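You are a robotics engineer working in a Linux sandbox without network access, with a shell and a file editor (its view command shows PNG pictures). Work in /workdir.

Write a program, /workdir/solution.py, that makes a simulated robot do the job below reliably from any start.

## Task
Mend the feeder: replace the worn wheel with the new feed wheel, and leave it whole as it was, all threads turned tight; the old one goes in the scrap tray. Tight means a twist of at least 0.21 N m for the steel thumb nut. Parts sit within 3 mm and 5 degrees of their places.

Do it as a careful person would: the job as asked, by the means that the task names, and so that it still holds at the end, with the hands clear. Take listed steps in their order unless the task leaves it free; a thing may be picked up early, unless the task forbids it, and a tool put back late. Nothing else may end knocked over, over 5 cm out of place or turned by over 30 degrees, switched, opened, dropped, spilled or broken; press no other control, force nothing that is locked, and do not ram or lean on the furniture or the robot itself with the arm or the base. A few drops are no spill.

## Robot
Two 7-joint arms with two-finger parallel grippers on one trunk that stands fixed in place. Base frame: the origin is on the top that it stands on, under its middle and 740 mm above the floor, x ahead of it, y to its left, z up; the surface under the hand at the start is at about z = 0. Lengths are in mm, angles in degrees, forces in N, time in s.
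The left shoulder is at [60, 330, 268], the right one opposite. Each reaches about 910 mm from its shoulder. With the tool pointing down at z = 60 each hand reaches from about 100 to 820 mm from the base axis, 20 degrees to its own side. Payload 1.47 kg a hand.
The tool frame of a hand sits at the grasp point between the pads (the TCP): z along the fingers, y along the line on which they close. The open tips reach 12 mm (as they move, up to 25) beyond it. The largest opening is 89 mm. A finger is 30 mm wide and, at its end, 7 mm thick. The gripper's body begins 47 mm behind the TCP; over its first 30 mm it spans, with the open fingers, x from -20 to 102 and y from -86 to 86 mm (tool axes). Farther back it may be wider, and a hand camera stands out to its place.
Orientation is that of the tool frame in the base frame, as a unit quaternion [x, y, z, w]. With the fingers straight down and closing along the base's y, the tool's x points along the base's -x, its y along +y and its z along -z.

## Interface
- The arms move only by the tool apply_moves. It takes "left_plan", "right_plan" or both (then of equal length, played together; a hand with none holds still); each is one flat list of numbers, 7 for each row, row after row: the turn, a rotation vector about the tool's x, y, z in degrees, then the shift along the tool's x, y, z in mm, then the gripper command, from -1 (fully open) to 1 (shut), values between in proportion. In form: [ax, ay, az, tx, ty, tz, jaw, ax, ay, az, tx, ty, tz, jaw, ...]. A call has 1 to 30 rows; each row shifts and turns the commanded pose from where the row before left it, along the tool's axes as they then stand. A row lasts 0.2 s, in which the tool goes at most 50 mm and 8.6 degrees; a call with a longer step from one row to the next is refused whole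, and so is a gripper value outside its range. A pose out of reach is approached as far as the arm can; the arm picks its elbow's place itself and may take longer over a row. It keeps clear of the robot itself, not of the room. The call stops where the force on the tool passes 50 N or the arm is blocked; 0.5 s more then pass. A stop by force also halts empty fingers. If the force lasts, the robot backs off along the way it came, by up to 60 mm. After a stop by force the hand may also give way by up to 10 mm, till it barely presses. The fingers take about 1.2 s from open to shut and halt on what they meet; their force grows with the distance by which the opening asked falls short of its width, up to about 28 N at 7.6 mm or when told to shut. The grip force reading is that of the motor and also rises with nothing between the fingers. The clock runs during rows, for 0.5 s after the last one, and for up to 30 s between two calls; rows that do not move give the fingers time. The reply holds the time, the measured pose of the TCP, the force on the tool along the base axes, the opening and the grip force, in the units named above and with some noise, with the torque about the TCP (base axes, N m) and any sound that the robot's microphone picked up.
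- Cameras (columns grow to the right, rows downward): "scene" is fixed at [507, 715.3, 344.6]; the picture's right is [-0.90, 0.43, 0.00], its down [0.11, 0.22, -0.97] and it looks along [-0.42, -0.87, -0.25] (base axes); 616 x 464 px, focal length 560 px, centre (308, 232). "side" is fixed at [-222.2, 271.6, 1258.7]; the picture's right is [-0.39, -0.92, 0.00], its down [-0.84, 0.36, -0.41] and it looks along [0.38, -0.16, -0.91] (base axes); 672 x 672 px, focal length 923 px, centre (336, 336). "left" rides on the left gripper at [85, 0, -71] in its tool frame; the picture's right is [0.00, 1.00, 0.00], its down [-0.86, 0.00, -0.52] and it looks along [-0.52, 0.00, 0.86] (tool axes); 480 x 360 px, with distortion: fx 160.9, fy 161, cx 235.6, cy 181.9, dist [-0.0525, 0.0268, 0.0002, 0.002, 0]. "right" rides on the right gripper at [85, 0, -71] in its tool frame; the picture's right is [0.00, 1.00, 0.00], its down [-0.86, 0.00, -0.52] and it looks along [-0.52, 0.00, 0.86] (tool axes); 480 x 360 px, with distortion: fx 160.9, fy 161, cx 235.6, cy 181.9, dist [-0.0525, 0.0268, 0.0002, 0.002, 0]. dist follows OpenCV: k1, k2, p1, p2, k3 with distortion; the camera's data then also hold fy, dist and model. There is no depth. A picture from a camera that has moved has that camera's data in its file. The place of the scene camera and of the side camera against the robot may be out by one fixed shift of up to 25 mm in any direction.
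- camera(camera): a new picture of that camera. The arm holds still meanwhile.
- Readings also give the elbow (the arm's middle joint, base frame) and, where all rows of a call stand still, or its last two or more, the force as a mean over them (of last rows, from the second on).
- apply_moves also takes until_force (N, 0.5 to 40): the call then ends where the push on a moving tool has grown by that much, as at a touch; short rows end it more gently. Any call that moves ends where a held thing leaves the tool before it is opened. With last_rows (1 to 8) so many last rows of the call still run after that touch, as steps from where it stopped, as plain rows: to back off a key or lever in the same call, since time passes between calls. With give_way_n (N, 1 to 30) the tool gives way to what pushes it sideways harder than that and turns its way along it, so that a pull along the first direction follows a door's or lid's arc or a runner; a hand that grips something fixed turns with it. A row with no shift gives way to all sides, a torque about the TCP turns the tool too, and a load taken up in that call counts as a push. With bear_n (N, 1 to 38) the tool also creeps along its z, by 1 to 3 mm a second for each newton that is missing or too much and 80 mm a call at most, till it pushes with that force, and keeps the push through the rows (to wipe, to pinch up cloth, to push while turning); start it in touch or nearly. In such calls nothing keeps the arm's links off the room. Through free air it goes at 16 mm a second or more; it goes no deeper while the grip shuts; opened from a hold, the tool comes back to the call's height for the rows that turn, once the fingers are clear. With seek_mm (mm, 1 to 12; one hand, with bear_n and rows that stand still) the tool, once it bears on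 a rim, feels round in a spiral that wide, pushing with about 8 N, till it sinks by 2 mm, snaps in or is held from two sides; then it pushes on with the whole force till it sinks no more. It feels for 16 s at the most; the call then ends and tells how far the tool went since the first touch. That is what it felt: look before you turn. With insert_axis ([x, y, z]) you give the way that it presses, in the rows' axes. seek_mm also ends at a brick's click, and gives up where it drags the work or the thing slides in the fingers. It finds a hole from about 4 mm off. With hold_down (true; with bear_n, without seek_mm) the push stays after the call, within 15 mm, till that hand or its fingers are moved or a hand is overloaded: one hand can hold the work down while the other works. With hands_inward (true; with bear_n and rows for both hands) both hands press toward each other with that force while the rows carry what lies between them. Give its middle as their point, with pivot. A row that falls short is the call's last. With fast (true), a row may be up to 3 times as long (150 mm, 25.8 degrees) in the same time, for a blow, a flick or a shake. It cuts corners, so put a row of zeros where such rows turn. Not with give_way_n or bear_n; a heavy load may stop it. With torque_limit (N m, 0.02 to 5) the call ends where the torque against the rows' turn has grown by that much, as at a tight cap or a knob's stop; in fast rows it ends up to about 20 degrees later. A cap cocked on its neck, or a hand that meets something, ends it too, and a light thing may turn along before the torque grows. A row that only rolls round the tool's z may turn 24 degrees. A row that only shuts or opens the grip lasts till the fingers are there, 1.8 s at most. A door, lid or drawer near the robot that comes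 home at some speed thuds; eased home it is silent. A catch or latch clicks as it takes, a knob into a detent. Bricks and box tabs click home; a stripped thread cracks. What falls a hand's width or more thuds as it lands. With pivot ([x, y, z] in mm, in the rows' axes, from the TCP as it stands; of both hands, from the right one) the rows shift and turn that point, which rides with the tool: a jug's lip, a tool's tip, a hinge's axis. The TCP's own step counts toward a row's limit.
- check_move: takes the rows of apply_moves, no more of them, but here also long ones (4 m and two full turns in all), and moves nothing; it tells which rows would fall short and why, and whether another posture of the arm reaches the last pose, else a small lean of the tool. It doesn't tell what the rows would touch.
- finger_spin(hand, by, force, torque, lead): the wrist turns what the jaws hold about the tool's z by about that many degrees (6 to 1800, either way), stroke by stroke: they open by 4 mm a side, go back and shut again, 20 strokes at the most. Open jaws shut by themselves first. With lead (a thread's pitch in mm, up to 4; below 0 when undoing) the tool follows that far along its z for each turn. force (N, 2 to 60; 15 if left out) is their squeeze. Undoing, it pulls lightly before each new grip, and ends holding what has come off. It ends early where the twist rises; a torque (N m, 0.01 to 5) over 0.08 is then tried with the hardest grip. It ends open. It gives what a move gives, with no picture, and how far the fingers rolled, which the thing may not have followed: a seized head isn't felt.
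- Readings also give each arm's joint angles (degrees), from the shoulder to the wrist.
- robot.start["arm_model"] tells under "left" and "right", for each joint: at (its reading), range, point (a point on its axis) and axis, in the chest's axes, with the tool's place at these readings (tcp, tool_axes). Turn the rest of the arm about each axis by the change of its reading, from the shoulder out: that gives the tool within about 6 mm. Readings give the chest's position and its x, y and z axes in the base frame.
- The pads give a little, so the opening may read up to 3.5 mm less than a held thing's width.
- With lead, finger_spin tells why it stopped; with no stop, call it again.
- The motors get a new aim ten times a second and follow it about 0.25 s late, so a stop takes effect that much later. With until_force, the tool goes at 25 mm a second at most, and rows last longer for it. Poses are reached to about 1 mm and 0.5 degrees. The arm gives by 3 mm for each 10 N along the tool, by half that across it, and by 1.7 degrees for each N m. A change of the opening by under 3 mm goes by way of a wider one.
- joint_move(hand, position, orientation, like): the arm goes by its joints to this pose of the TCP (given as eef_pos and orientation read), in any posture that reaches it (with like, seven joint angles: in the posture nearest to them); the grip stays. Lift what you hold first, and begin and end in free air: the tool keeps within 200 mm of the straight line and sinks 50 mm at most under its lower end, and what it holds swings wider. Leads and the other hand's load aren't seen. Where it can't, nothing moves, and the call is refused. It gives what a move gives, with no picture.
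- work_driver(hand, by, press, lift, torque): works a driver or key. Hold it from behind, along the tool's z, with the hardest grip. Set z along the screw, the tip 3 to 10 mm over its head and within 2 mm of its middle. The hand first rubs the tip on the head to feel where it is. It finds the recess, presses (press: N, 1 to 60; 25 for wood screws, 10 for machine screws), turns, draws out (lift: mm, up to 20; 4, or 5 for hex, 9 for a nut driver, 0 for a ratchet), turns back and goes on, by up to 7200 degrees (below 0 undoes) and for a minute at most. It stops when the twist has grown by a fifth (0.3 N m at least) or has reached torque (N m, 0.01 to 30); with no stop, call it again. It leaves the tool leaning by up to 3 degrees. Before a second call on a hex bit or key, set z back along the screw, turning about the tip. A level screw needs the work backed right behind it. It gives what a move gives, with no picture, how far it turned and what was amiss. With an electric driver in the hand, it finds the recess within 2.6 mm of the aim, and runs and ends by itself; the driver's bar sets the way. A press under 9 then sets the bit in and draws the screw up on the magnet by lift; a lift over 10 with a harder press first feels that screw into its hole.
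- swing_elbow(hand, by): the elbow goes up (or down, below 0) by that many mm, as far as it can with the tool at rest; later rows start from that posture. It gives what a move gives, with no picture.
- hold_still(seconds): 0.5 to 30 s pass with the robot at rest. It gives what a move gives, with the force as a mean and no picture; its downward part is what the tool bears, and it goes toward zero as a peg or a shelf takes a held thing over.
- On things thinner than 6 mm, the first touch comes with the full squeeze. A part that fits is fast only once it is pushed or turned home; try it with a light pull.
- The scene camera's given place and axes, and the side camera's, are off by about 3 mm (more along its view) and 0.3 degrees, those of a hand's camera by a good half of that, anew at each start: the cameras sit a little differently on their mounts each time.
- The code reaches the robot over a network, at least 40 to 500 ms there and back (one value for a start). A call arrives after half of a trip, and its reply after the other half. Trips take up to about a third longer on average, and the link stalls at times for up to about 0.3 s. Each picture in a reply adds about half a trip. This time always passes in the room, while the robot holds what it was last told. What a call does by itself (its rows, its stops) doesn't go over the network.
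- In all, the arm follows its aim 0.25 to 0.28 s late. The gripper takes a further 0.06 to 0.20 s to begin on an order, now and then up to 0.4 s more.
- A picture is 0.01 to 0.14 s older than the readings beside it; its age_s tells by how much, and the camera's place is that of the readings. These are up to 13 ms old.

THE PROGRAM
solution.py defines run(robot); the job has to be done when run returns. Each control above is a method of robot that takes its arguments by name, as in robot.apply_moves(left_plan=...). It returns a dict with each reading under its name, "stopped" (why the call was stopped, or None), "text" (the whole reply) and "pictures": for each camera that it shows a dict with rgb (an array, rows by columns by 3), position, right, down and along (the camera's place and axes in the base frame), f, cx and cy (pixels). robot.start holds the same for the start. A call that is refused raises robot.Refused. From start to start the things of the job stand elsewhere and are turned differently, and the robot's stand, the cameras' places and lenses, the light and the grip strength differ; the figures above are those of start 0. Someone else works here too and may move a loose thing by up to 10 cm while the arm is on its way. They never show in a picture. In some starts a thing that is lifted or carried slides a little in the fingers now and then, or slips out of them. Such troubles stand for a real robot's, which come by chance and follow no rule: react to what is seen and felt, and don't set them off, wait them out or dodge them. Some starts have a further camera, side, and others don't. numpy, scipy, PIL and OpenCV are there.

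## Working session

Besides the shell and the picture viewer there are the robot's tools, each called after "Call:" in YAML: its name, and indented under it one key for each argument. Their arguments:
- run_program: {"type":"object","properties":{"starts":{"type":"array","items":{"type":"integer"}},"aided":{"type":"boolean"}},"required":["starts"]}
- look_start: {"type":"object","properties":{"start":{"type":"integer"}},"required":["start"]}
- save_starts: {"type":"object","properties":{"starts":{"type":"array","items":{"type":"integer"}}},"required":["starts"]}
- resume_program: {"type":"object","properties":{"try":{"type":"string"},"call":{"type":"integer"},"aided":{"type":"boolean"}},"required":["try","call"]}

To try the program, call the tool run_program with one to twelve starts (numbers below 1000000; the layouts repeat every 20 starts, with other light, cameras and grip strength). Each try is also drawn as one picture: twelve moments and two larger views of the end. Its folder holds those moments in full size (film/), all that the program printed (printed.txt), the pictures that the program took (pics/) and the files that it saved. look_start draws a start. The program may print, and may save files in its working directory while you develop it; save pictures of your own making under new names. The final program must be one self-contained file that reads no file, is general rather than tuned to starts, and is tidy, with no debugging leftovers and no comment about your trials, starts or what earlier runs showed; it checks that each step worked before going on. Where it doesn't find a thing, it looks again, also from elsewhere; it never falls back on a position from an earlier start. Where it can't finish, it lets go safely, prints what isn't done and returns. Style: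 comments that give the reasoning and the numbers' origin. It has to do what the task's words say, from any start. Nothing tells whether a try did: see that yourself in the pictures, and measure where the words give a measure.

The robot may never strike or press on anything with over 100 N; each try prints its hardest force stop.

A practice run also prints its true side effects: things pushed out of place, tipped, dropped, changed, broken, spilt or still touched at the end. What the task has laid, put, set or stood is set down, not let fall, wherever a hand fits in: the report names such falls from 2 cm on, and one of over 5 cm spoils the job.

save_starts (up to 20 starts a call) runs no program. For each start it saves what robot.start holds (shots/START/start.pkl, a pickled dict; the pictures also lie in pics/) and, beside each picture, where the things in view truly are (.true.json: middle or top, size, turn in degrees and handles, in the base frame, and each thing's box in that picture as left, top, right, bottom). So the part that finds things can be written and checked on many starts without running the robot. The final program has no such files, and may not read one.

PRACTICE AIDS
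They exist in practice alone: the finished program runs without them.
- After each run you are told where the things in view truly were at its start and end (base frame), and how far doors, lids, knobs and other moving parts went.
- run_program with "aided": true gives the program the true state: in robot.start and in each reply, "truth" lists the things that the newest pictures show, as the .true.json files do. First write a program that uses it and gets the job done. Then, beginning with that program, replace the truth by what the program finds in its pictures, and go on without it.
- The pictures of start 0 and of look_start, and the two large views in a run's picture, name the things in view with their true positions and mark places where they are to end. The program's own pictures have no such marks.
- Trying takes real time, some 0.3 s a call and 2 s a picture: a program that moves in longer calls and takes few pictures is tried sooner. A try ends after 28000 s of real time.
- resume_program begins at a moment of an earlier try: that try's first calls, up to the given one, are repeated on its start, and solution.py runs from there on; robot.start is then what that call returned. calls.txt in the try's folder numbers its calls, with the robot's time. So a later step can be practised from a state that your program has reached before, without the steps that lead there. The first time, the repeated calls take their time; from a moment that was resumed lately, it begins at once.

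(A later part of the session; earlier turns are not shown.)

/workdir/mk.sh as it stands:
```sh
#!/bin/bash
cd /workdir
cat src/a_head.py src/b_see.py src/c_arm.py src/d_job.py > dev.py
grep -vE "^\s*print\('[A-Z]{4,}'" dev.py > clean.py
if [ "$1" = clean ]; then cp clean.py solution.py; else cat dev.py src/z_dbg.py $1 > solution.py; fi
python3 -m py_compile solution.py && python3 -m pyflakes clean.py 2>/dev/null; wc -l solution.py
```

View /workdir/runs/033_start135/film.png

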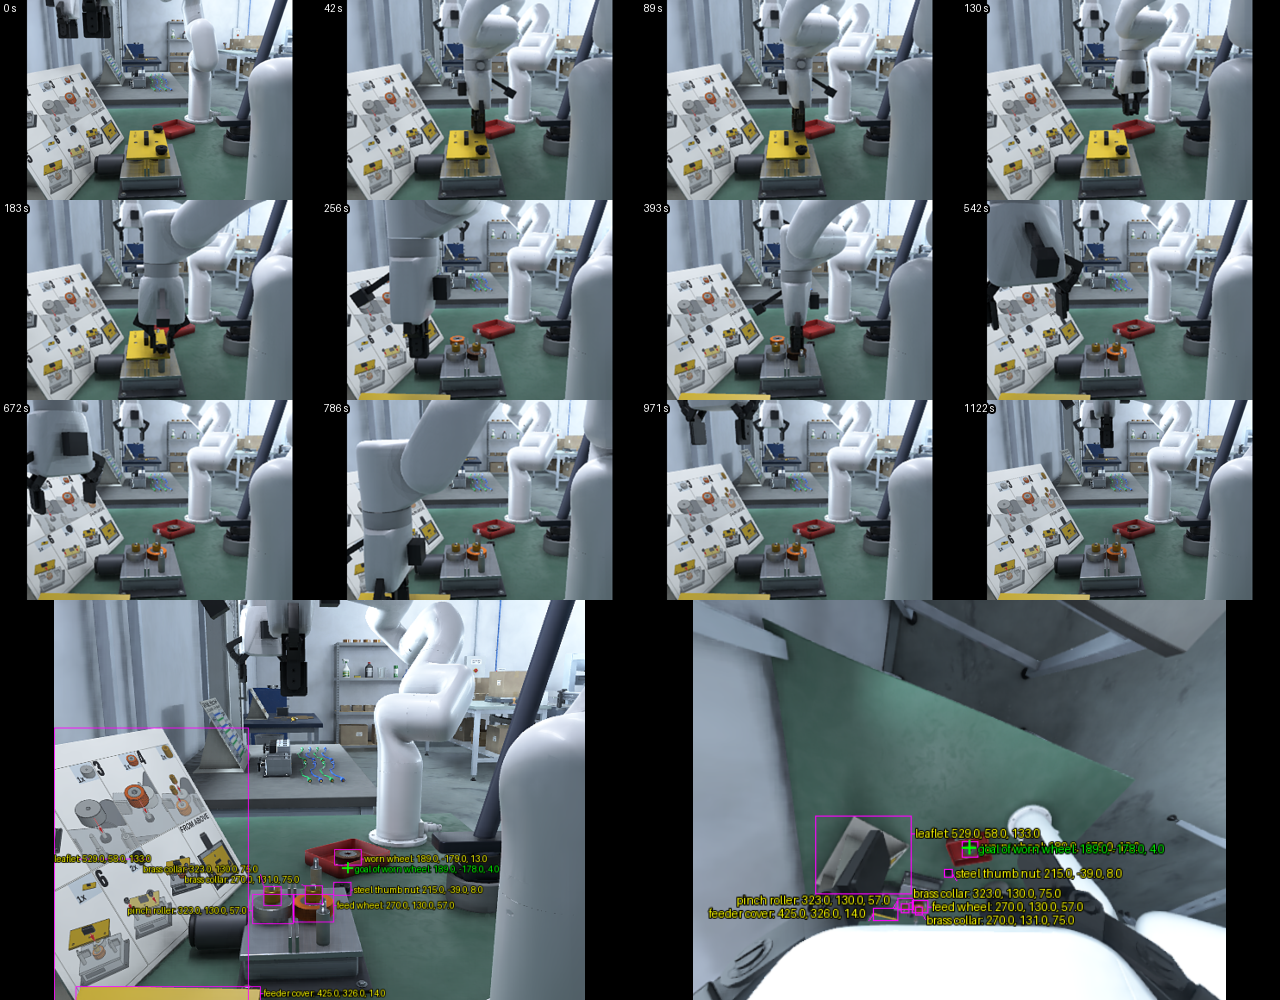

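```bash
cd /workdir && ./mk.sh clean && cat src/b_see.py && awk 'length > 120' solution.py | wc -l
```

```text
1593 solution.py
# ---------------------------------------------------------------------------------------- seeing

# Where the wide open fingers are in the hand camera's picture.
OPEN_FINGERS = np.int32([[(155, 195), (190, 195), (190, 285), (70, 285)],
                         [(325, 195), (288, 195), (288, 285), (410, 285)]])


class View:
    """A picture of the hand camera, with the means to project points into it."""

    def __init__(self, picture, mount):
        rgb = picture['rgb'].astype(np.float32)
        rgb[280:] = 0   # the gripper's own body, which mirrors the mat
        # The mat fills much of every picture, so it serves as the grey card.
        hue, saturation, _ = cv2.split(cv2.cvtColor(rgb / 255, cv2.COLOR_RGB2HSV))
        mat = (hue > 100) & (hue < 190) & (saturation > .18)
        if mat.mean() > .03:
            gains = np.float32(MAT) / np.median(rgb[mat], axis=0)
            rgb = np.minimum(rgb * gains, 255 * gains.min())   # what is burnt out stays white
        self.rgb = rgb / 255
        u, _, vt = np.linalg.svd(np.array([picture[k] for k in ('right', 'down', 'along')], float))
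        self.given_axes, self.given_place = u @ vt, np.array(picture['position'], float)
        self.focal = np.array([picture['f'], picture.get('fy', picture['f'])])
        self.centre = np.array([picture['cx'], picture['cy']])
        self.distortion = picture.get('dist', np.zeros(5))
        self.set_mount(mount)

    def set_mount(self, mount):
        """mount: how the camera truly sits against its given pose; a shift and a turn, in its axes."""
        self.place = self.given_place + mount[:3] @ self.given_axes
        self.axes = Rotation.from_rotvec(mount[3:], degrees=True).as_matrix() @ self.given_axes

    def project(self, points):
        q = (points - self.place) @ self.axes.T
        depth = np.maximum(q[..., 2], 1.)
        x, y = q[..., 0] / depth, q[..., 1] / depth
        r2 = np.minimum(x * x + y * y, 4)   # beyond the picture's corners the lens model means nothing
        k1, k2, p1, p2, k3 = self.distortion
        gain = 1 + r2 * (k1 + r2 * (k2 + r2 * k3))
        pixels = np.stack([x * gain + 2 * p1 * x * y + p2 * (r2 + 2 * x * x),
                           y * gain + 2 * p2 * x * y + p1 * (r2 + 2 * y * y)], -1)
        return pixels * self.focal + self.centre

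    def colours(self, points):
        """The colours seen at a 2-D array of points; black outside the picture."""
        return sample(self.rgb, self.project(points))

    def contrast(self, colour):
        """A grey picture in which things of this colour stand out from what is round them."""
        if colour == 'brass':
            # Its top is often far brighter than its side, so brightness is divided out.
            return (self.rgb[..., 0] - self.rgb[..., 2]) / (self.rgb.sum(-1) + .1)
        if colour == 'brown':
            # It lies between the green of the mat and the red of the tray, so only the hue tells.
            return cv2.GaussianBlur(np.float32(coloured(self.rgb, colour)), (0, 0), .8)
        weights = {'yellow': (.5, .5, -1), 'orange': (1, -.5, -.5), 'black': (0, -1, 0)}[colour]
        # The lens blurs light, not grey levels; with this power an edge stays where it is.
        return self.rgb ** 1.4 @ np.float32(weights)


def sample(picture, pixels):
    return cv2.remap(picture, np.ascontiguousarray(pixels, np.float32), None, cv2.INTER_LINEAR)


def coloured(rgb, colour):
    hsv = cv2.cvtColor(rgb, cv2.COLOR_RGB2HSV)
    if colour == 'black':
        # Black steel may shine grey, but it is never as green or as bright as the mat.
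        value = hsv[..., 2]
        return (value > .005) & (value < .42) & (rgb[..., 1] - rgb[..., 0] < .02 + .08 * value) \
            & (rgb[..., 0] - rgb[..., 2] < .04)
    hsv[..., 0] = (hsv[..., 0] + 60) % 360 - 60
    return np.any([np.all((hsv >= low) & (hsv <= high), -1)
                   for name, (low, high) in COLOURS.items() if name.endswith(colour)], 0)


def patches(view, colour, z, near, reach, step):
    """The box round each patch of a colour, taken to lie at z: middle, short and long side, the
    short side's bearing, and how much of the box the patch's hull fills."""
    k = np.arange(-reach, reach, step)
    points = grid(near[0] + k, near[1] + k)
    mask = coloured(view.colours(at_height(points, z)), colour).astype(np.uint8)
    mask = cv2.morphologyEx(mask, cv2.MORPH_OPEN, np.ones((3, 3), np.uint8))
    for contour in cv2.findContours(mask, cv2.RETR_EXTERNAL, cv2.CHAIN_APPROX_SIMPLE)[0]:
        hull = cv2.convexHull(points[contour[:, 0, 1], contour[:, 0, 0]].astype(np.float32))
        middle, (a, b), angle = cv2.minAreaRect(hull)
        if min(a, b) > 8:
            yield (np.array(middle), min(a, b) + step, max(a, b) + step,
                   angle if a < b else angle + 90, cv2.contourArea(hull) / (a * b))


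def circles(middle, radii, count=48):
    """Level circles round a point, one in each row."""
    return middle + at_height([ring(radius, count) for radius in radii], 0)


def share(view, colour, points):
    return coloured(view.colours(points), colour).mean()


def outline_of(part):
    """Points along the edges of a part's top face, in its frame; their outward normals; how far
    the side face goes down from each; and 1 or -1 as the part's colour lies inside or outside."""
    thickness = part.top - part.bottom
    if part.is_cover:
        a, b = np.array(COVER_SIZE) / 2
        rows = [(s * a, t, s, 0, thickness, 1) for s in (1, -1) for t in np.arange(4 - b, b - 3, 3)]
        rows += [(t, s * b, 0, s, thickness, 1) for s in (1, -1) for t in np.arange(4 - a, a - 3, 3)]
    else:
        # Grooves and knurls make the round parts look half a millimetre smaller.
        edges = [(part.radius - .5, thickness, 1)] + [(HUB_RADIUS, 0, -1)] * part.is_wheel
        rows = [(*radius * normal, *normal, depth, sense) for radius, depth, sense in edges for normal in ring(1)]
    rows = np.array(rows)
    return at_height(rows, part.top), at_height(rows[:, 2:], 0), rows[:, 4], rows[:, 5]


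def outline_in(view, outline, pose):
    """Where an outline lies in a picture, and the direction there in which the part's colour ends."""
    points, normals, depth, sense = outline
    points, normals, up = pose(points), normals @ pose.axes.T, pose.axes[:, 2]
    # Where the camera sees a side face, the silhouette is that face's lower edge.
    facing = np.sum((view.place - points) * normals, 1) > 0
    points -= (facing * depth)[:, None] * up
    pixels = view.project(points)
    along = view.project(points + .05 * np.cross(up, normals)) - pixels
    along /= np.maximum(np.linalg.norm(along, axis=1, keepdims=True), 1e-9)
    return pixels, along[:, ::-1] * (-1, 1) * sense[:, None]


def edges_near(contrast, pixels, directions, reach):
    """The steepest fall of a contrast picture within reach (px) of each point, and which are real."""
    offsets = np.arange(-reach - 2, reach + 2.1, .25)
    line = pixels[:, None] + offsets[:, None] * directions[:, None]
    profile = map_coordinates(contrast, [line[..., 1], line[..., 0]], order=1, cval=np.nan)
    fall = -4 * gaussian_filter1d(profile, 3, axis=1, order=1, mode='nearest')
    in_picture = np.isfinite(fall).all(1)
    fall = np.nan_to_num(fall)
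    peak = 8 + np.argmax(fall[:, 8:-8], 1)
    a, b, c = (fall[np.arange(len(fall)), peak + i] for i in (-1, 0, 1))
    # A hidden stretch of the outline shows only noise, far weaker than the stretches in view.
    real = in_picture & (b >= np.maximum(a, c)) & (b > max(.008, .2 * np.percentile(b, 80)))
    offset = offsets[peak] + .125 * (a - c) / np.minimum(a - 2 * b + c, -1e-9)
    return pixels + offset[:, None] * directions, real


def fit_edges(views, part, guess, doubt, calibrate=False):
    """Fit the outline of a part whose pose is nearly known to its edges in one or more pictures.

    doubt: how far the guess may be off along and about x, y and z. Returns the pose, the share of
    the outline that was found within half a pixel, and (with calibrate) the camera's mount.
    """
    outline = outline_of(part)
    contrasts = [view.contrast(part.colour) for view in views]
    # Unknown are the pose, how far blur moves all edges outward (px), and perhaps the mount, which
    # the robot's description puts within about 2 mm and 0.2 degrees.
    doubt = np.r_[doubt, .3, [2, 2, 2, .25, .25, .25] * calibrate]

    def predict(x):
        for view in views:
            if calibrate:
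                view.set_mount(x[7:])
            yield outline_in(view, outline, guess.moved(x[:3], x[3:6]))

    def misses(x):
        return np.concatenate([(np.sum((edge - pixels) * directions, 1) - x[6])[real]
                               for (edge, real), (pixels, directions) in zip(found, predict(x))])

    def rough_cost(u):
        return np.r_[misses(u * doubt), u]

    def fine_cost(u):
        # Edges are good to a quarter pixel; the logarithm keeps false ones from pulling.
        miss = misses(u * doubt) / .25
        return np.r_[.5 * np.sign(miss) * np.sqrt(np.log1p(miss ** 2)), u]

    u = np.zeros(len(doubt))
    for reach in (7, 4, 2, 2) if part.is_cover else (4, 3, 2):
        found = [edges_near(c, *where, reach) for c, where in zip(contrasts, predict(u * doubt))]
        # A rough start has many points far from their edges, so first let all of them pull.
        if reach > 2:
            u = least_squares(rough_cost, u, loss='soft_l1').x
        u = least_squares(fine_cost, u).x
    x = u * doubt
    return guess.moved(x[:3], x[3:6]), np.sum(np.abs(misses(x)) < .5) / (len(outline[0]) * len(views)), x[7:]


def by_its_bore(view, wheel, pose):
    """A wheel's pose turned so that its x points at a corner of the hex bore. On a circle between
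    flats and corners the bore shows six times, so the phase of the sixth harmonic tells."""
    grey = view.colours(pose(circles((0, 0, wheel.top), BORE_RADIUS + np.array([-.4, 0, .4]), 72))).mean((0, 2))
    darkness = -np.minimum(grey, np.percentile(grey, 70))   # without the glints on the bore's edge
    return pose @ Pose((0, 0, 0), -np.degrees(np.angle(np.fft.rfft(darkness)[6])) / 6)


def spot_cover(view, cover, floor, near):
    """The pose of the cover lying flat on this level, if the picture shows all of it, or None."""
    for middle, short, long, yaw, fill in patches(view, 'yellow', floor + cover.top, near, 450, 2.):
        # The steel deck mirrors the cover and may add to the patch.
        if -16 < short - COVER_SIZE[0] < 36 and -16 < long - COVER_SIZE[1] < 36 and fill > .8:
            pose, found, _ = fit_edges([view], cover, Pose([*middle, floor], yaw), (5, 5, 0, 0, 0, 3))
            # The stud holes, or the nuts over them, tell its one long side from the other.
            poses = pose, pose @ Pose((0, 0, 0), 180)
            holes = np.vstack([circles((*stud, cover.top), (1, 2, 3)) for stud in STUDS])
            light = [view.colours(way(holes)).mean() for way in poses]
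            if found > .3 and 0 < min(light) < .85 * max(light):
                return poses[np.argmin(light)]
    return None


def spot_round(view, part, floor, near, reach):
    """The poses of the round parts of this kind that stand upright on this level, nearest first."""
    size = 2 * part.radius
    guesses = [near[:2]]
    for middle, short, long, _, _ in patches(view, part.colour, floor + part.middle[2], near, reach, 1.):
        # Seen aslant, a part looks longer by its height times the slant.
        if .7 * size < short < 1.25 * size and long < 1.25 * size + part.top * apart(middle, view.place) / view.place[2]:
            guesses.append(middle)
    poses = []
    for guess in guesses:
        pose, found, _ = fit_edges([view], part, Pose([*guess, floor]), (5, 5, 0, 0, 0, 0))
        face = pose(circles((0, 0, part.top), part.radius * np.array([.72, .8])))
        beyond = part.radius + part.top * apart(guess, view.place) / view.place[2]
        # The leaflet shows all these parts too, but on white paper.
        if found > .3 and share(view, part.colour, face) > .4 \
                and share(view, 'red' if floor else 'mat', circles(pose.place, (beyond + 6, beyond + 12))) > .25:
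            poses.append(by_its_bore(view, part, pose) if part.is_wheel else pose)
    return sorted(poses, key=lambda pose: apart(pose.place, near))


def spot_tray(view):
    """The tray's pose and whether all of it is in view, or None."""
    best = None
    for middle, short, long, yaw, _ in patches(view, 'red', TRAY_RIM, view.place, 500, 2.):
        # The near walls add some 5 mm to the rim's size.
        error = abs(short - 5 - TRAY_SIZE[0]) + abs(long - 5 - TRAY_SIZE[1])
        if short > 60 and error < 80 and (best is None or error < best[0]):
            best = error, Pose([*middle, 0], yaw)
    return best and (best[1], best[0] < 18)


def on_leaflet(ys, zs):
    return np.array([(z / LEAFLET_SLOPE, y, z) for y, z in product(ys, zs)])


def spot_leaflet(views, feeder):
    """The leaflet's pose: that in which the mat ends along its lower and its sloping edges."""
    mats = [np.float32(coloured(view.rgb, 'mat')) for view in views]

    def rim(inset):
        end = LEAFLET_LENGTH / 2 - inset
        lower = on_leaflet(np.linspace(-end, end, 15), (0,)) + (inset, 0, 0)
        return np.vstack([lower, on_leaflet((-end, end), range(20, 120, 20))])

    # Guesses of x, y and yaw: first coarse ones all over the room behind the motor, then fine ones.
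    best = np.array([*feeder((200, 0, 0))[:2], 0])
    for steps, inset in ((10, 25, 3), 16), ((2, 5, .5), 4):
        guesses = best + steps * box(range(-9, 10), range(-12, 13), range(-8, 9))
        axes, scores = Rotation.from_euler('Z', guesses[:, 2:], degrees=True).as_matrix(), 0
        for sign, (view, mat) in product((1, -1), zip(views, mats)):
            points = at_height(guesses, 0)[:, None] + rim(-sign * inset) @ axes.transpose(0, 2, 1)
            scores += sign * sample(mat, view.project(points)).sum(1)
        best = guesses[scores > scores.max() - 1].mean(0)
    return Pose(at_height(best, 0), best[2])


class Search:
    """The search for a part that may lie anyhow, in pictures from several sides.

    A guess is a row of the part's middle, yaw, pitch and roll. Its score is the share of its
    silhouette that runs along an edge with the part's colour inside; about 0.8 if it is right.
    """

    def __init__(self, part, views, scenery, ground):
        """scenery: convex pieces, lowest first, each with whether it might be taken for the part.
        ground: tells how high the known things reach at some points."""
        self.part, self.views, self.ground, self.masks = part, views, ground, []
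        self.random = np.random.default_rng()
        for view in views:
            blank = np.zeros(view.rgb.shape[:2], np.float32)
            for points, alike in scenery:
                cv2.fillConvexPoly(blank, cv2.convexHull(np.int32(view.project(points).round())), float(alike))
            cv2.fillPoly(blank, OPEN_FINGERS, 1.)
            self.masks.append(cv2.GaussianBlur(coloured(view.rgb, part.colour) * (1 - blank), (0, 0), .7))
        if part.is_cover:
            corners = np.array([(1, -1), (1, 1), (-1, 1), (-1, -1)]) * COVER_SIZE / 2
            sides = np.linspace(corners, np.roll(corners, -1, 0), 9, axis=1).reshape(-1, 2)
            rims, normals = [at_height(sides, z) for z in (part.bottom, part.top)], np.repeat(ring(1, 4), 9, 0)
        else:
            # Their edges are rounded, so they look a little smaller than they are.
            rims, normals = part.points.reshape(-1, 24, 3), ring(1, 24)
            rims = rims - at_height(.4 * normals, 0) + np.sign(part.middle - rims) * (0, 0, 1.2)
        self.rims, self.normals = np.array(rims) - part.middle, at_height(normals, 0)

    def slopes(self, view, blur):
        """For each pixel the direction in which the part's colour falls off, of length 1 on an edge."""
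        # The new wheel's side may lie in deep shade, like that of the collar.
        contrast = view.contrast('brass' if self.part.colour == 'orange' else self.part.colour)
        slope = -np.dstack(np.gradient(cv2.GaussianBlur(contrast, (0, 0), blur))[::-1])
        size = 2 * int(2 * blur) + 3
        steepest = cv2.dilate(np.linalg.norm(slope, axis=-1), np.ones((size, size)))
        return slope / (steepest + .004 / blur)[..., None]   # the added slope is that of the grain

    def silhouettes(self, view, middles, axes):
        """In each direction round the part's axis, the pixel of the rim that stands out farthest."""
        to_camera = (view.place - middles)[:, None] @ axes - self.rims[0]
        outward = self.normals * np.abs(to_camera[..., 2:])
        outward[..., 2] = -np.sign(to_camera[..., 2]) * np.sum(to_camera * self.normals, -1)
        farthest = np.einsum('gnk,rnk->gnr', outward, self.rims).argmax(-1)
        points = self.rims[farthest, np.arange(len(self.normals))]
        return view.project(middles[:, None] + points @ axes.transpose(0, 2, 1))

    def scores(self, guesses, slopes):
        axes, scores = Rotation.from_euler('ZYX', guesses[:, 3:], degrees=True).as_matrix(), []
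        inset = .15 if self.part.is_wheel else .25   # a wheel's colour is only that of its tyre
        for view, slope, mask in zip(self.views, slopes, self.masks):
            corners = self.silhouettes(view, guesses[:, :3], axes)
            sides = corners - np.roll(corners, 1, 1)
            edge, normals = corners - sides / 2, sides[..., ::-1] * (1, -1)
            radii = edge - edge.mean(1, keepdims=True)
            normals *= np.sign(np.sum(normals * radii, (1, 2), keepdims=True))
            fits = np.maximum(np.sum(sample(slope, edge) * normals, -1), 0) * sample(mask, edge - inset * radii)
            scores.append(fits.sum(1) / (np.linalg.norm(sides, axis=-1).sum(1) + 1e-6))
        points = guesses[:, None, :3] + self.rims.reshape(-1, 3)[::2] @ axes.transpose(0, 2, 1)
        sunk = np.max(self.ground(points) - points[..., 2], 1)
        # In all but its three best pictures it may be hidden, but it can't be inside another thing.
        return np.sort(scores, 0)[-3:].mean(0) - .03 * np.clip(sunk - 3, 0, 12)

    def climb(self, guesses, free=1):
        """Better the best guesses by small steps at random, in ever sharper pictures. Returns the
        score and pose of the very best. free: 1 for each column that may change."""
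        radius = self.part.radius
        coarse = max(1, radius / 26)
        for keep, blur, step in ((200, 2.5 * coarse, 4 * coarse), (50, 2, 3), (20, .8, 1), (10, .8, .4)):
            slopes = [self.slopes(view, blur) for view in self.views]
            guesses = guesses[np.argsort(-self.scores(guesses, slopes))[:keep]]
            for _ in range(8):
                shape = len(guesses), 1000 // keep
                steps = self.random.normal(0, step, (*shape, 6)) * np.linspace(0, 1, shape[1])[:, None]
                tried = guesses[:, None] + steps * np.repeat((1, 120 / radius), 3) * free
                scores = self.scores(tried.reshape(-1, 6), slopes).reshape(shape)
                guesses = tried[np.arange(len(tried)), scores.argmax(1)]
        best = guesses[scores.max(1).argmax()]
        return scores.max(), Pose((0, 0, 0), *best[3:]).putting(self.part.middle, best[:3])

    def anyhow(self, places, count=4000):
        """The best pose in any attitude, starting from those places at which its colour shows."""
        # A spot of about its size counts, a wide expanse of the colour does not.
        spots = [np.subtract(*(cv2.GaussianBlur(mask, (0, 0), k * self.part.radius) for k in (.25, .75)))
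                 for mask in self.masks]
        votes = sum(sample(spot.clip(0), view.project(places)) for view, spot in zip(self.views, spots))
        votes = votes.ravel().astype(float) ** 4 + 1e-12
        middles = self.random.choice(places.reshape(-1, 3), count, p=votes / votes.sum())
        widest = (180, 35, 35) if self.part.is_cover else (180, 180, 0)
        return self.climb(np.c_[middles, self.random.uniform(-1, 1, (count, 3)) * widest])

    def resting(self, near, floor, pitch):
        """The best pose near a point among those that rest on a level floor with this pitch."""
        part, pose = self.part, Pose((0, 0, 0), 0, pitch)
        z = floor + pose(part.middle)[2] - part.lowest(pose) - 1.2 * np.sin(np.radians(pitch))   # on a rounded edge
        guesses = np.array([(*near[:2], z, yaw, pitch, 0) for yaw in range(0, 360, 15)])
        score, pose = self.climb(guesses, (1, 1, 0, 1, 0, 0))
        if part.colour == 'brass' and pitch == 0:
            # Its silhouette is much the same in any attitude, but only upright it shows its dark bore.
            greys = [view.colours(pose(circles((0, 0, part.top), (1, 7.5)))).mean((1, 2)) for view in self.views]
            score += .15 * np.mean([bore < .7 * face for bore, face in greys]) - .05
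        return score, pose
2
```

Call:
run_program:
  starts: [200,201,202,203,204,205,206,207,208,209,210,211]

```text
start 200: the program ran to its end; ended at 850 s after 515 calls; force stops 0; side effects: none; picture: runs/034_start200/film.png
truly, at the start (base frame, mm): feeder cover middle [193.0, 130.0, 98.0], turned -90.0 degrees; feed wheel middle [303.0, 8.0, 9.0], turned -126.0 degrees; pinch roller middle [223.0, 130.0, 57.0], turned -90.0 degrees; steel thumb nut middle [162.0, 202.0, 97.0], turned -90.0 degrees; steel thumb nut middle [162.0, 58.0, 97.0], turned -90.0 degrees; worn wheel middle [170.0, 130.0, 57.0], turned -90.0 degrees; scrap tray top [258.0, -168.0, 4.0], turned -69.0 degrees; leaflet middle [493.0, 121.0, 133.0], turned -86.0 degrees; scrap tray middle [258.0, -168.0, 14.0], turned -69.0 degrees
truly, at the end (base frame, mm): feeder cover middle [192.0, 129.0, 97.0], turned -90.0 degrees; feed wheel middle [170.0, 130.0, 57.0], turned -96.0 degrees; pinch roller middle [223.0, 130.0, 57.0], turned -90.0 degrees; steel thumb nut middle [162.0, 202.0, 97.0], turned -119.0 degrees; steel thumb nut middle [162.0, 58.0, 97.0], turned -5.0 degrees; worn wheel middle [263.0, -161.0, 13.0], turned -99.0 degrees; scrap tray top [258.0, -168.0, 4.0], turned -69.0 degrees; leaflet middle [493.0, 121.0, 133.0], turned -86.0 degrees; scrap tray middle [258.0, -168.0, 14.0], turned -69.0 degrees
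The feeder is mended.

start 201: the program ran to its end; ended at 947 s after 496 calls; force stops 0; side effects: none; picture: runs/034_start201/film.png
truly, at the start (base frame, mm): feeder cover middle [293.0, 180.0, 98.0], turned -90.0 degrees; feed wheel middle [161.0, 31.0, 9.0], turned -168.0 degrees; pinch roller middle [323.0, 180.0, 57.0], turned -90.0 degrees; steel thumb nut middle [262.0, 252.0, 97.0], turned -90.0 degrees; steel thumb nut middle [262.0, 108.0, 97.0], turned -90.0 degrees; worn wheel middle [270.0, 180.0, 57.0], turned -90.0 degrees; scrap tray top [401.0, -95.0, 4.0], turned -76.0 degrees; scrap tray middle [401.0, -95.0, 14.0], turned -76.0 degrees; leaflet middle [539.0, 251.0, 133.0], turned -81.0 degrees
truly, at the end (base frame, mm): feeder cover middle [294.0, 180.0, 98.0], turned -90.0 degrees; feed wheel middle [270.0, 180.0, 57.0], turned -150.0 degrees; pinch roller middle [323.0, 180.0, 57.0], turned -90.0 degrees; steel thumb nut middle [262.0, 252.0, 97.0], turned 172.0 degrees; steel thumb nut middle [262.0, 108.0, 97.0], turned 44.0 degrees; worn wheel middle [401.0, -88.0, 13.0], turned -105.0 degrees; scrap tray top [402.0, -96.0, 4.0], turned -76.0 degrees; leaflet middle [539.0, 251.0, 133.0], turned -81.0 degrees; scrap tray middle [402.0, -96.0, 14.0], turned -76.0 degrees
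The feeder is mended.

start 202: the program ran to its end; ended at 866 s after 599 calls; force stops 0; side effects: none; picture: runs/034_start202/film.png
truly, at the start (base frame, mm): feeder cover middle [193.0, 130.0, 98.0], turned -90.0 degrees; feed wheel middle [151.0, -26.0, 9.0], turned 170.0 degrees; pinch roller middle [223.0, 130.0, 57.0], turned -90.0 degrees; steel thumb nut middle [162.0, 202.0, 97.0], turned -90.0 degrees; steel thumb nut middle [162.0, 58.0, 97.0], turned -90.0 degrees; worn wheel middle [170.0, 130.0, 57.0], turned -90.0 degrees; scrap tray top [97.0, -155.0, 4.0], turned 8.0 degrees; leaflet middle [456.0, 86.0, 133.0], turned -74.0 degrees
truly, at the end (base frame, mm): feeder cover middle [193.0, 129.0, 98.0], turned -90.0 degrees; feed wheel middle [170.0, 131.0, 57.0], turned -150.0 degrees; pinch roller middle [223.0, 130.0, 57.0], turned -90.0 degrees; steel thumb nut middle [162.0, 202.0, 97.0], turned 8.0 degrees; steel thumb nut middle [162.0, 58.0, 97.0], turned 6.0 degrees; worn wheel middle [97.0, -158.0, 13.0], turned -172.0 degrees; scrap tray top [97.0, -155.0, 4.0], turned 8.0 degrees; leaflet middle [456.0, 86.0, 133.0], turned -74.0 degrees; scrap tray middle [97.0, -155.0, 14.0], turned 8.0 degrees
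Trouble: the part slipped in the fingers.
The feeder is mended.

start 203: the program ran to its end; ended at 873 s after 562 calls; force stops 0; side effects: none; picture: runs/034_start203/film.png
truly, at the start (base frame, mm): feeder cover middle [143.0, 130.0, 98.0], turned -90.0 degrees; feed wheel middle [136.0, -68.0, 9.0], turned 161.0 degrees; pinch roller middle [173.0, 130.0, 57.0], turned -90.0 degrees; steel thumb nut middle [112.0, 202.0, 97.0], turned -90.0 degrees; steel thumb nut middle [112.0, 58.0, 97.0], turned -90.0 degrees; worn wheel middle [120.0, 130.0, 57.0], turned -90.0 degrees; scrap tray top [178.0, -239.0, 4.0], turned -87.0 degrees; leaflet middle [432.0, 118.0, 133.0], turned -95.0 degrees; scrap tray middle [178.0, -239.0, 14.0], turned -87.0 degrees
truly, at the end (base frame, mm): feeder cover middle [143.0, 130.0, 98.0], turned -90.0 degrees; feed wheel middle [120.0, 130.0, 57.0], turned -149.0 degrees; pinch roller middle [173.0, 130.0, 57.0], turned -90.0 degrees; steel thumb nut middle [112.0, 202.0, 97.0], turned -179.0 degrees; steel thumb nut middle [112.0, 58.0, 97.0], turned 45.0 degrees; worn wheel middle [179.0, -234.0, 13.0], turned -117.0 degrees; scrap tray top [178.0, -239.0, 4.0], turned -87.0 degrees; leaflet middle [432.0, 118.0, 133.0], turned -95.0 degrees
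Trouble: the left arm did not get to [112. 202. 118.]: it fell short.
Trouble: the part slipped in the fingers.
Trouble: the part slipped in the fingers.
The feeder is mended.

start 204: the program ran to its end; ended at 815 s after 528 calls; force stops 0; side effects: none; picture: runs/034_start204/film.png
truly, at the start (base frame, mm): feeder cover middle [293.0, 130.0, 98.0], turned -90.0 degrees; feed wheel middle [134.0, 77.0, 9.0], turned 125.0 degrees; pinch roller middle [323.0, 130.0, 57.0], turned -90.0 degrees; brass collar middle [270.0, 130.0, 75.0], turned -90.0 degrees; steel thumb nut middle [262.0, 202.0, 97.0], turned -90.0 degrees; steel thumb nut middle [262.0, 58.0, 97.0], turned -90.0 degrees; worn wheel middle [270.0, 130.0, 57.0], turned -90.0 degrees; scrap tray top [271.0, -101.0, 4.0], turned -82.0 degrees; leaflet middle [525.0, 117.0, 133.0], turned -107.0 degrees; scrap tray middle [271.0, -101.0, 14.0], turned -82.0 degrees
truly, at the end (base frame, mm): feeder cover middle [292.0, 129.0, 97.0], turned -90.0 degrees; feed wheel middle [270.0, 130.0, 57.0], turned -150.0 degrees; pinch roller middle [323.0, 130.0, 57.0], turned -90.0 degrees; brass collar middle [270.0, 130.0, 75.0], turned -68.0 degrees; steel thumb nut middle [262.0, 202.0, 97.0], turned 21.0 degrees; steel thumb nut middle [262.0, 58.0, 97.0], turned 44.0 degrees; worn wheel middle [271.0, -96.0, 13.0], turned -79.0 degrees; scrap tray top [271.0, -102.0, 4.0], turned -82.0 degrees; leaflet middle [525.0, 117.0, 133.0], turned -107.0 degrees; scrap tray middle [271.0, -102.0, 14.0], turned -82.0 degrees
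The feeder is mended.

start 205: the program ran to its end; ended at 835 s after 541 calls; force stops 0; side effects: none; picture: runs/034_start205/film.png
truly, at the start (base frame, mm): feeder cover middle [293.0, 130.0, 98.0], turned -90.0 degrees; feed wheel middle [155.0, 8.0, 9.0], turned 61.0 degrees; pinch roller middle [323.0, 130.0, 57.0], turned -90.0 degrees; steel thumb nut middle [262.0, 202.0, 97.0], turned -90.0 degrees; steel thumb nut middle [262.0, 58.0, 97.0], turned -90.0 degrees; worn wheel middle [270.0, 130.0, 57.0], turned -90.0 degrees; scrap tray top [321.0, -140.0, 4.0], turned -164.0 degrees; leaflet middle [553.0, 225.0, 133.0], turned -75.0 degrees; scrap tray middle [321.0, -140.0, 14.0], turned -164.0 degrees
truly, at the end (base frame, mm): feeder cover middle [294.0, 130.0, 98.0], turned -90.0 degrees; feed wheel middle [270.0, 130.0, 57.0], turned 90.0 degrees; pinch roller middle [323.0, 130.0, 57.0], turned -90.0 degrees; steel thumb nut middle [262.0, 202.0, 97.0], turned 172.0 degrees; steel thumb nut middle [262.0, 58.0, 97.0], turned -177.0 degrees; worn wheel middle [322.0, -135.0, 13.0], turned -164.0 degrees; scrap tray top [321.0, -139.0, 4.0], turned -164.0 degrees; leaflet middle [553.0, 225.0, 133.0], turned -75.0 degrees; scrap tray middle [321.0, -139.0, 14.0], turned -164.0 degrees
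Trouble: the fingers did not close on the first thumb nut.
The feeder is mended.

start 206: the program ran to its end; ended at 897 s after 510 calls; force stops 1, the hardest at 50 N; side effects: none; picture: runs/034_start206/film.png
truly, at the start (base frame, mm): feeder cover middle [243.0, 180.0, 98.0], turned -90.0 degrees; feed wheel middle [77.0, 218.0, 9.0], turned -60.0 degrees; pinch roller middle [273.0, 180.0, 57.0], turned -90.0 degrees; steel thumb nut middle [212.0, 252.0, 97.0], turned -90.0 degrees; steel thumb nut middle [212.0, 108.0, 97.0], turned -90.0 degrees; worn wheel middle [220.0, 180.0, 57.0], turned -90.0 degrees; scrap tray top [180.0, -135.0, 4.0], turned -47.0 degrees; leaflet middle [524.0, 127.0, 133.0], turned -91.0 degrees; scrap tray middle [180.0, -135.0, 14.0], turned -47.0 degrees
truly, at the end (base frame, mm): feeder cover middle [243.0, 180.0, 98.0], turned -90.0 degrees; feed wheel middle [220.0, 180.0, 57.0], turned 30.0 degrees; pinch roller middle [273.0, 180.0, 57.0], turned -90.0 degrees; steel thumb nut middle [212.0, 252.0, 97.0], turned 40.0 degrees; steel thumb nut middle [212.0, 108.0, 97.0], turned -19.0 degrees; worn wheel middle [178.0, -138.0, 13.0], turned 163.0 degrees; scrap tray top [180.0, -135.0, 4.0], turned -47.0 degrees; leaflet middle [524.0, 127.0, 133.0], turned -91.0 degrees; scrap tray middle [180.0, -135.0, 14.0], turned -47.0 degrees
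The feeder is mended.

start 207: the program ran to its end; ended at 902 s after 541 calls; force stops 0; side effects: none; picture: runs/034_start207/film.png
truly, at the start (base frame, mm): feeder cover middle [293.0, 80.0, 98.0], turned -90.0 degrees; feed wheel middle [141.0, 39.0, 9.0], turned -130.0 degrees; pinch roller middle [323.0, 80.0, 57.0], turned -90.0 degrees; steel thumb nut middle [262.0, 152.0, 97.0], turned -90.0 degrees; steel thumb nut middle [262.0, 8.0, 97.0], turned -90.0 degrees; worn wheel middle [270.0, 80.0, 57.0], turned -90.0 degrees; scrap tray top [356.0, -127.0, 4.0], turned -93.0 degrees; leaflet middle [533.0, 129.0, 133.0], turned -92.0 degrees; scrap tray middle [356.0, -127.0, 14.0], turned -93.0 degrees
truly, at the end (base frame, mm): feeder cover middle [293.0, 79.0, 97.0], turned -90.0 degrees; pinch roller middle [323.0, 80.0, 57.0], turned -90.0 degrees; steel thumb nut middle [262.0, 152.0, 97.0], turned 12.0 degrees; steel thumb nut middle [262.0, 8.0, 97.0], turned -8.0 degrees; worn wheel middle [357.0, -122.0, 13.0], turned -128.0 degrees; scrap tray top [357.0, -127.0, 4.0], turned -93.0 degrees; leaflet middle [533.0, 129.0, 133.0], turned -92.0 degrees; scrap tray middle [357.0, -127.0, 14.0], turned -93.0 degrees
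The feeder is mended.

start 208: the program ran to its end; ended at 895 s after 514 calls; force stops 0; side effects: none; picture: runs/034_start208/film.png
truly, at the start (base frame, mm): feeder cover middle [343.0, 80.0, 98.0], turned -90.0 degrees; feed wheel middle [183.0, 1.0, 9.0], turned -23.0 degrees; pinch roller middle [373.0, 80.0, 57.0], turned -90.0 degrees; steel thumb nut middle [312.0, 152.0, 97.0], turned -90.0 degrees; steel thumb nut middle [312.0, 8.0, 97.0], turned -90.0 degrees; worn wheel middle [320.0, 80.0, 57.0], turned -90.0 degrees; scrap tray top [178.0, -112.0, 4.0], turned 179.0 degrees; scrap tray middle [178.0, -112.0, 14.0], turned 179.0 degrees; leaflet middle [595.0, 55.0, 133.0], turned -83.0 degrees
truly, at the end (base frame, mm): feeder cover middle [343.0, 81.0, 98.0], turned -89.0 degrees; feed wheel middle [319.0, 80.0, 57.0], turned 91.0 degrees; pinch roller middle [373.0, 80.0, 57.0], turned -90.0 degrees; steel thumb nut middle [312.0, 152.0, 97.0], turned -179.0 degrees; steel thumb nut middle [312.0, 8.0, 97.0], turned 62.0 degrees; worn wheel middle [177.0, -113.0, 13.0], turned -151.0 degrees; scrap tray top [177.0, -112.0, 4.0], turned 179.0 degrees; leaflet middle [595.0, 55.0, 133.0], turned -83.0 degrees; scrap tray middle [177.0, -112.0, 14.0], turned 179.0 degrees
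The feeder is mended.

start 209: the program ran to its end; ended at 802 s after 506 calls; force stops 0; side effects: none; picture: runs/034_start209/film.png
truly, at the start (base frame, mm): feeder cover middle [293.0, 230.0, 98.0], turned -90.0 degrees; feed wheel middle [238.0, 79.0, 9.0], turned 87.0 degrees; pinch roller middle [323.0, 230.0, 57.0], turned -90.0 degrees; brass collar middle [270.0, 230.0, 75.0], turned -90.0 degrees; steel thumb nut middle [262.0, 302.0, 97.0], turned -90.0 degrees; steel thumb nut middle [262.0, 158.0, 97.0], turned -90.0 degrees; worn wheel middle [270.0, 230.0, 57.0], turned -90.0 degrees; scrap tray top [180.0, -99.0, 4.0], turned 97.0 degrees; leaflet middle [535.0, 146.0, 133.0], turned -101.0 degrees; scrap tray middle [180.0, -99.0, 14.0], turned 97.0 degrees
truly, at the end (base frame, mm): feeder cover middle [294.0, 230.0, 98.0], turned -90.0 degrees; feed wheel middle [270.0, 230.0, 57.0], turned 151.0 degrees; brass collar middle [270.0, 230.0, 75.0], turned -65.0 degrees; steel thumb nut middle [262.0, 302.0, 97.0], turned 8.0 degrees; steel thumb nut middle [262.0, 158.0, 97.0], turned 11.0 degrees; worn wheel middle [183.0, -95.0, 13.0], turned -113.0 degrees; scrap tray top [179.0, -99.0, 4.0], turned 97.0 degrees; leaflet middle [535.0, 146.0, 133.0], turned -101.0 degrees; scrap tray middle [179.0, -99.0, 14.0], turned 97.0 degrees
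The feeder is mended.

start 210: the program ran to its end; ended at 824 s after 530 calls; force stops 0; side effects: none; picture: runs/034_start210/film.png
truly, at the start (base frame, mm): feeder cover middle [293.0, 180.0, 98.0], turned -90.0 degrees; feed wheel middle [282.0, -15.0, 9.0], turned 134.0 degrees; pinch roller middle [323.0, 180.0, 57.0], turned -90.0 degrees; steel thumb nut middle [262.0, 252.0, 97.0], turned -90.0 degrees; steel thumb nut middle [262.0, 108.0, 97.0], turned -90.0 degrees; worn wheel middle [270.0, 180.0, 57.0], turned -90.0 degrees; scrap tray top [136.0, -136.0, 4.0], turned -87.0 degrees; leaflet middle [533.0, 237.0, 133.0], turned -86.0 degrees
truly, at the end (base frame, mm): feeder cover middle [293.0, 179.0, 98.0], turned -90.0 degrees; feed wheel middle [270.0, 180.0, 57.0], turned -150.0 degrees; pinch roller middle [323.0, 180.0, 57.0], turned -90.0 degrees; brass collar middle [323.0, 180.0, 75.0], turned -90.0 degrees; steel thumb nut middle [262.0, 252.0, 97.0], turned 17.0 degrees; steel thumb nut middle [262.0, 108.0, 97.0], turned 50.0 degrees; worn wheel middle [136.0, -135.0, 13.0], turned -117.0 degrees; scrap tray top [136.0, -136.0, 4.0], turned -87.0 degrees; leaflet middle [533.0, 237.0, 133.0], turned -86.0 degrees; scrap tray middle [136.0, -136.0, 14.0], turned -87.0 degrees
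The feeder is mended.

start 211: the program ran to its end; ended at 845 s after 512 calls; force stops 0; side effects: none; picture: runs/034_start211/film.png
truly, at the start (base frame, mm): feeder cover middle [343.0, 80.0, 98.0], turned -90.0 degrees; feed wheel middle [116.0, -38.0, 9.0], turned 42.0 degrees; pinch roller middle [373.0, 80.0, 57.0], turned -90.0 degrees; steel thumb nut middle [312.0, 152.0, 97.0], turned -90.0 degrees; steel thumb nut middle [312.0, 8.0, 97.0], turned -90.0 degrees; worn wheel middle [320.0, 80.0, 57.0], turned -90.0 degrees; scrap tray top [325.0, -136.0, 4.0], turned 166.0 degrees; scrap tray middle [325.0, -136.0, 14.0], turned 166.0 degrees; leaflet middle [596.0, -81.0, 133.0], turned -97.0 degrees
truly, at the end (base frame, mm): feeder cover middle [344.0, 81.0, 97.0], turned -90.0 degrees; feed wheel middle [320.0, 80.0, 57.0], turned 92.0 degrees; pinch roller middle [373.0, 80.0, 57.0], turned -90.0 degrees; steel thumb nut middle [312.0, 152.0, 97.0], turned -172.0 degrees; steel thumb nut middle [312.0, 8.0, 97.0], turned 30.0 degrees; worn wheel middle [326.0, -138.0, 13.0], turned 166.0 degrees; scrap tray top [326.0, -136.0, 4.0], turned 166.0 degrees; scrap tray middle [326.0, -136.0, 14.0], turned 166.0 degrees; leaflet middle [596.0, -81.0, 133.0], turned -97.0 degrees
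The feeder is mended.
```

```bash
cd /workdir && cp solution.py good_v5.py && ls runs/034_start206 && head -5 runs/034_start206/calls.txt && grep -n -i "force\|stop" runs/034_start206/calls.txt | head -20; cat runs/034_start206/printed.txt
```

```text
calls.txt
film
film.png
pics
printed.txt
solution.py
1 0.9 s apply_moves
2 2.7 s apply_moves
3 7.9 s joint_move
4 8.9 s apply_moves
5 10.2 s apply_moves
The feeder is mended.
```

View /workdir/runs/034_start206/film.png

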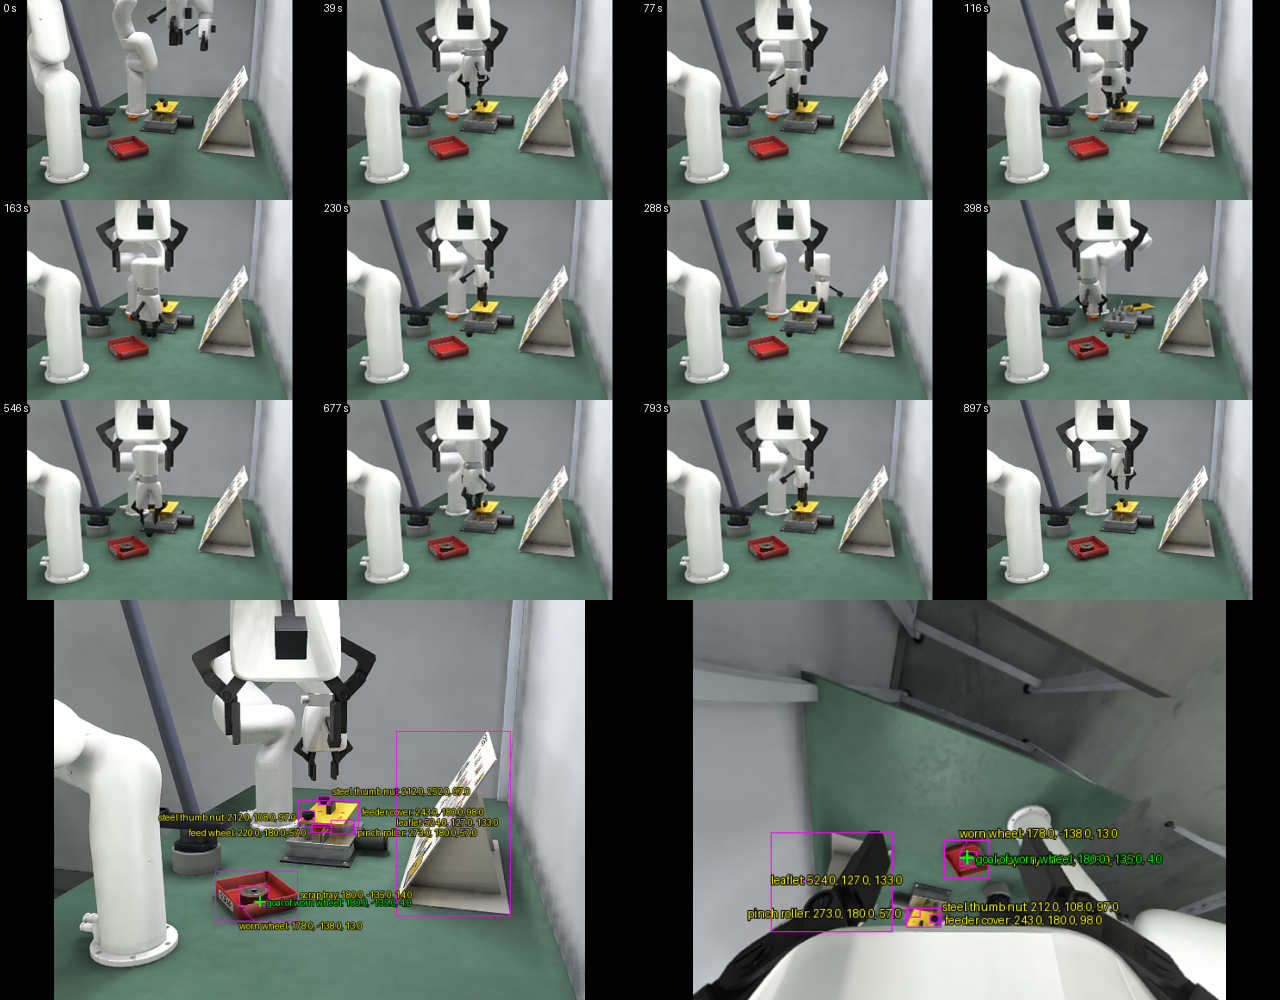

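```bash
cd /workdir && ./mk.sh && awk '{print $4}' runs/034_start206/calls.txt | sort | uniq -c; sed -n 330,400p runs/034_start206/calls.txt | tr '\n' ';'
```

```text
1650 solution.py
    460 apply_moves
     32 camera
     15 check_move
      3 joint_move
330 610.3 s apply_moves;331 612.1 s apply_moves;332 615.1 s apply_moves;333 616.1 s apply_moves;334 617.6 s apply_moves;335 620.6 s apply_moves;336 622.0 s apply_moves;337 624.8 s apply_moves;338 625.8 s apply_moves;339 626.8 s apply_moves;340 627.8 s apply_moves;341 628.8 s apply_moves;342 630.4 s apply_moves;343 633.4 s apply_moves;344 635.2 s apply_moves;345 638.3 s apply_moves;346 639.9 s apply_moves;347 642.9 s apply_moves;348 644.5 s apply_moves;349 647.5 s apply_moves;350 648.5 s apply_moves;351 649.5 s apply_moves;352 650.5 s apply_moves;353 651.5 s apply_moves;354 652.9 s apply_moves;355 655.9 s apply_moves;356 657.6 s apply_moves;357 660.6 s apply_moves;358 662.2 s apply_moves;359 665.2 s apply_moves;360 667.3 s apply_moves;361 670.3 s apply_moves;362 671.3 s apply_moves;363 672.4 s apply_moves;364 674.0 s apply_moves;365 675.9 s apply_moves;366 677.3 s apply_moves;367 678.5 s apply_moves;368 679.5 s apply_moves;369 679.8 s camera;370 680.7 s check_move;371 683.1 s apply_moves;372 683.4 s camera;373 685.3 s apply_moves;374 685.6 s camera;375 687.1 s apply_moves;376 688.2 s apply_moves;377 689.2 s apply_moves;378 691.4 s apply_moves;379 692.4 s apply_moves;380 693.8 s apply_moves;381 695.4 s apply_moves;382 697.0 s apply_moves;383 699.1 s apply_moves;384 700.2 s apply_moves;385 701.2 s apply_moves;386 703.0 s apply_moves;387 704.9 s apply_moves;388 706.2 s apply_moves;389 709.9 s apply_moves;390 712.5 s apply_moves;391 713.8 s apply_moves;392 715.2 s apply_moves;393 718.2 s apply_moves;394 719.9 s apply_moves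;395 723.0 s apply_moves;396 724.8 s apply_moves;397 727.8 s apply_moves;398 728.8 s apply_moves;399 729.8 s apply_moves;400 731.4 s apply_moves;
```

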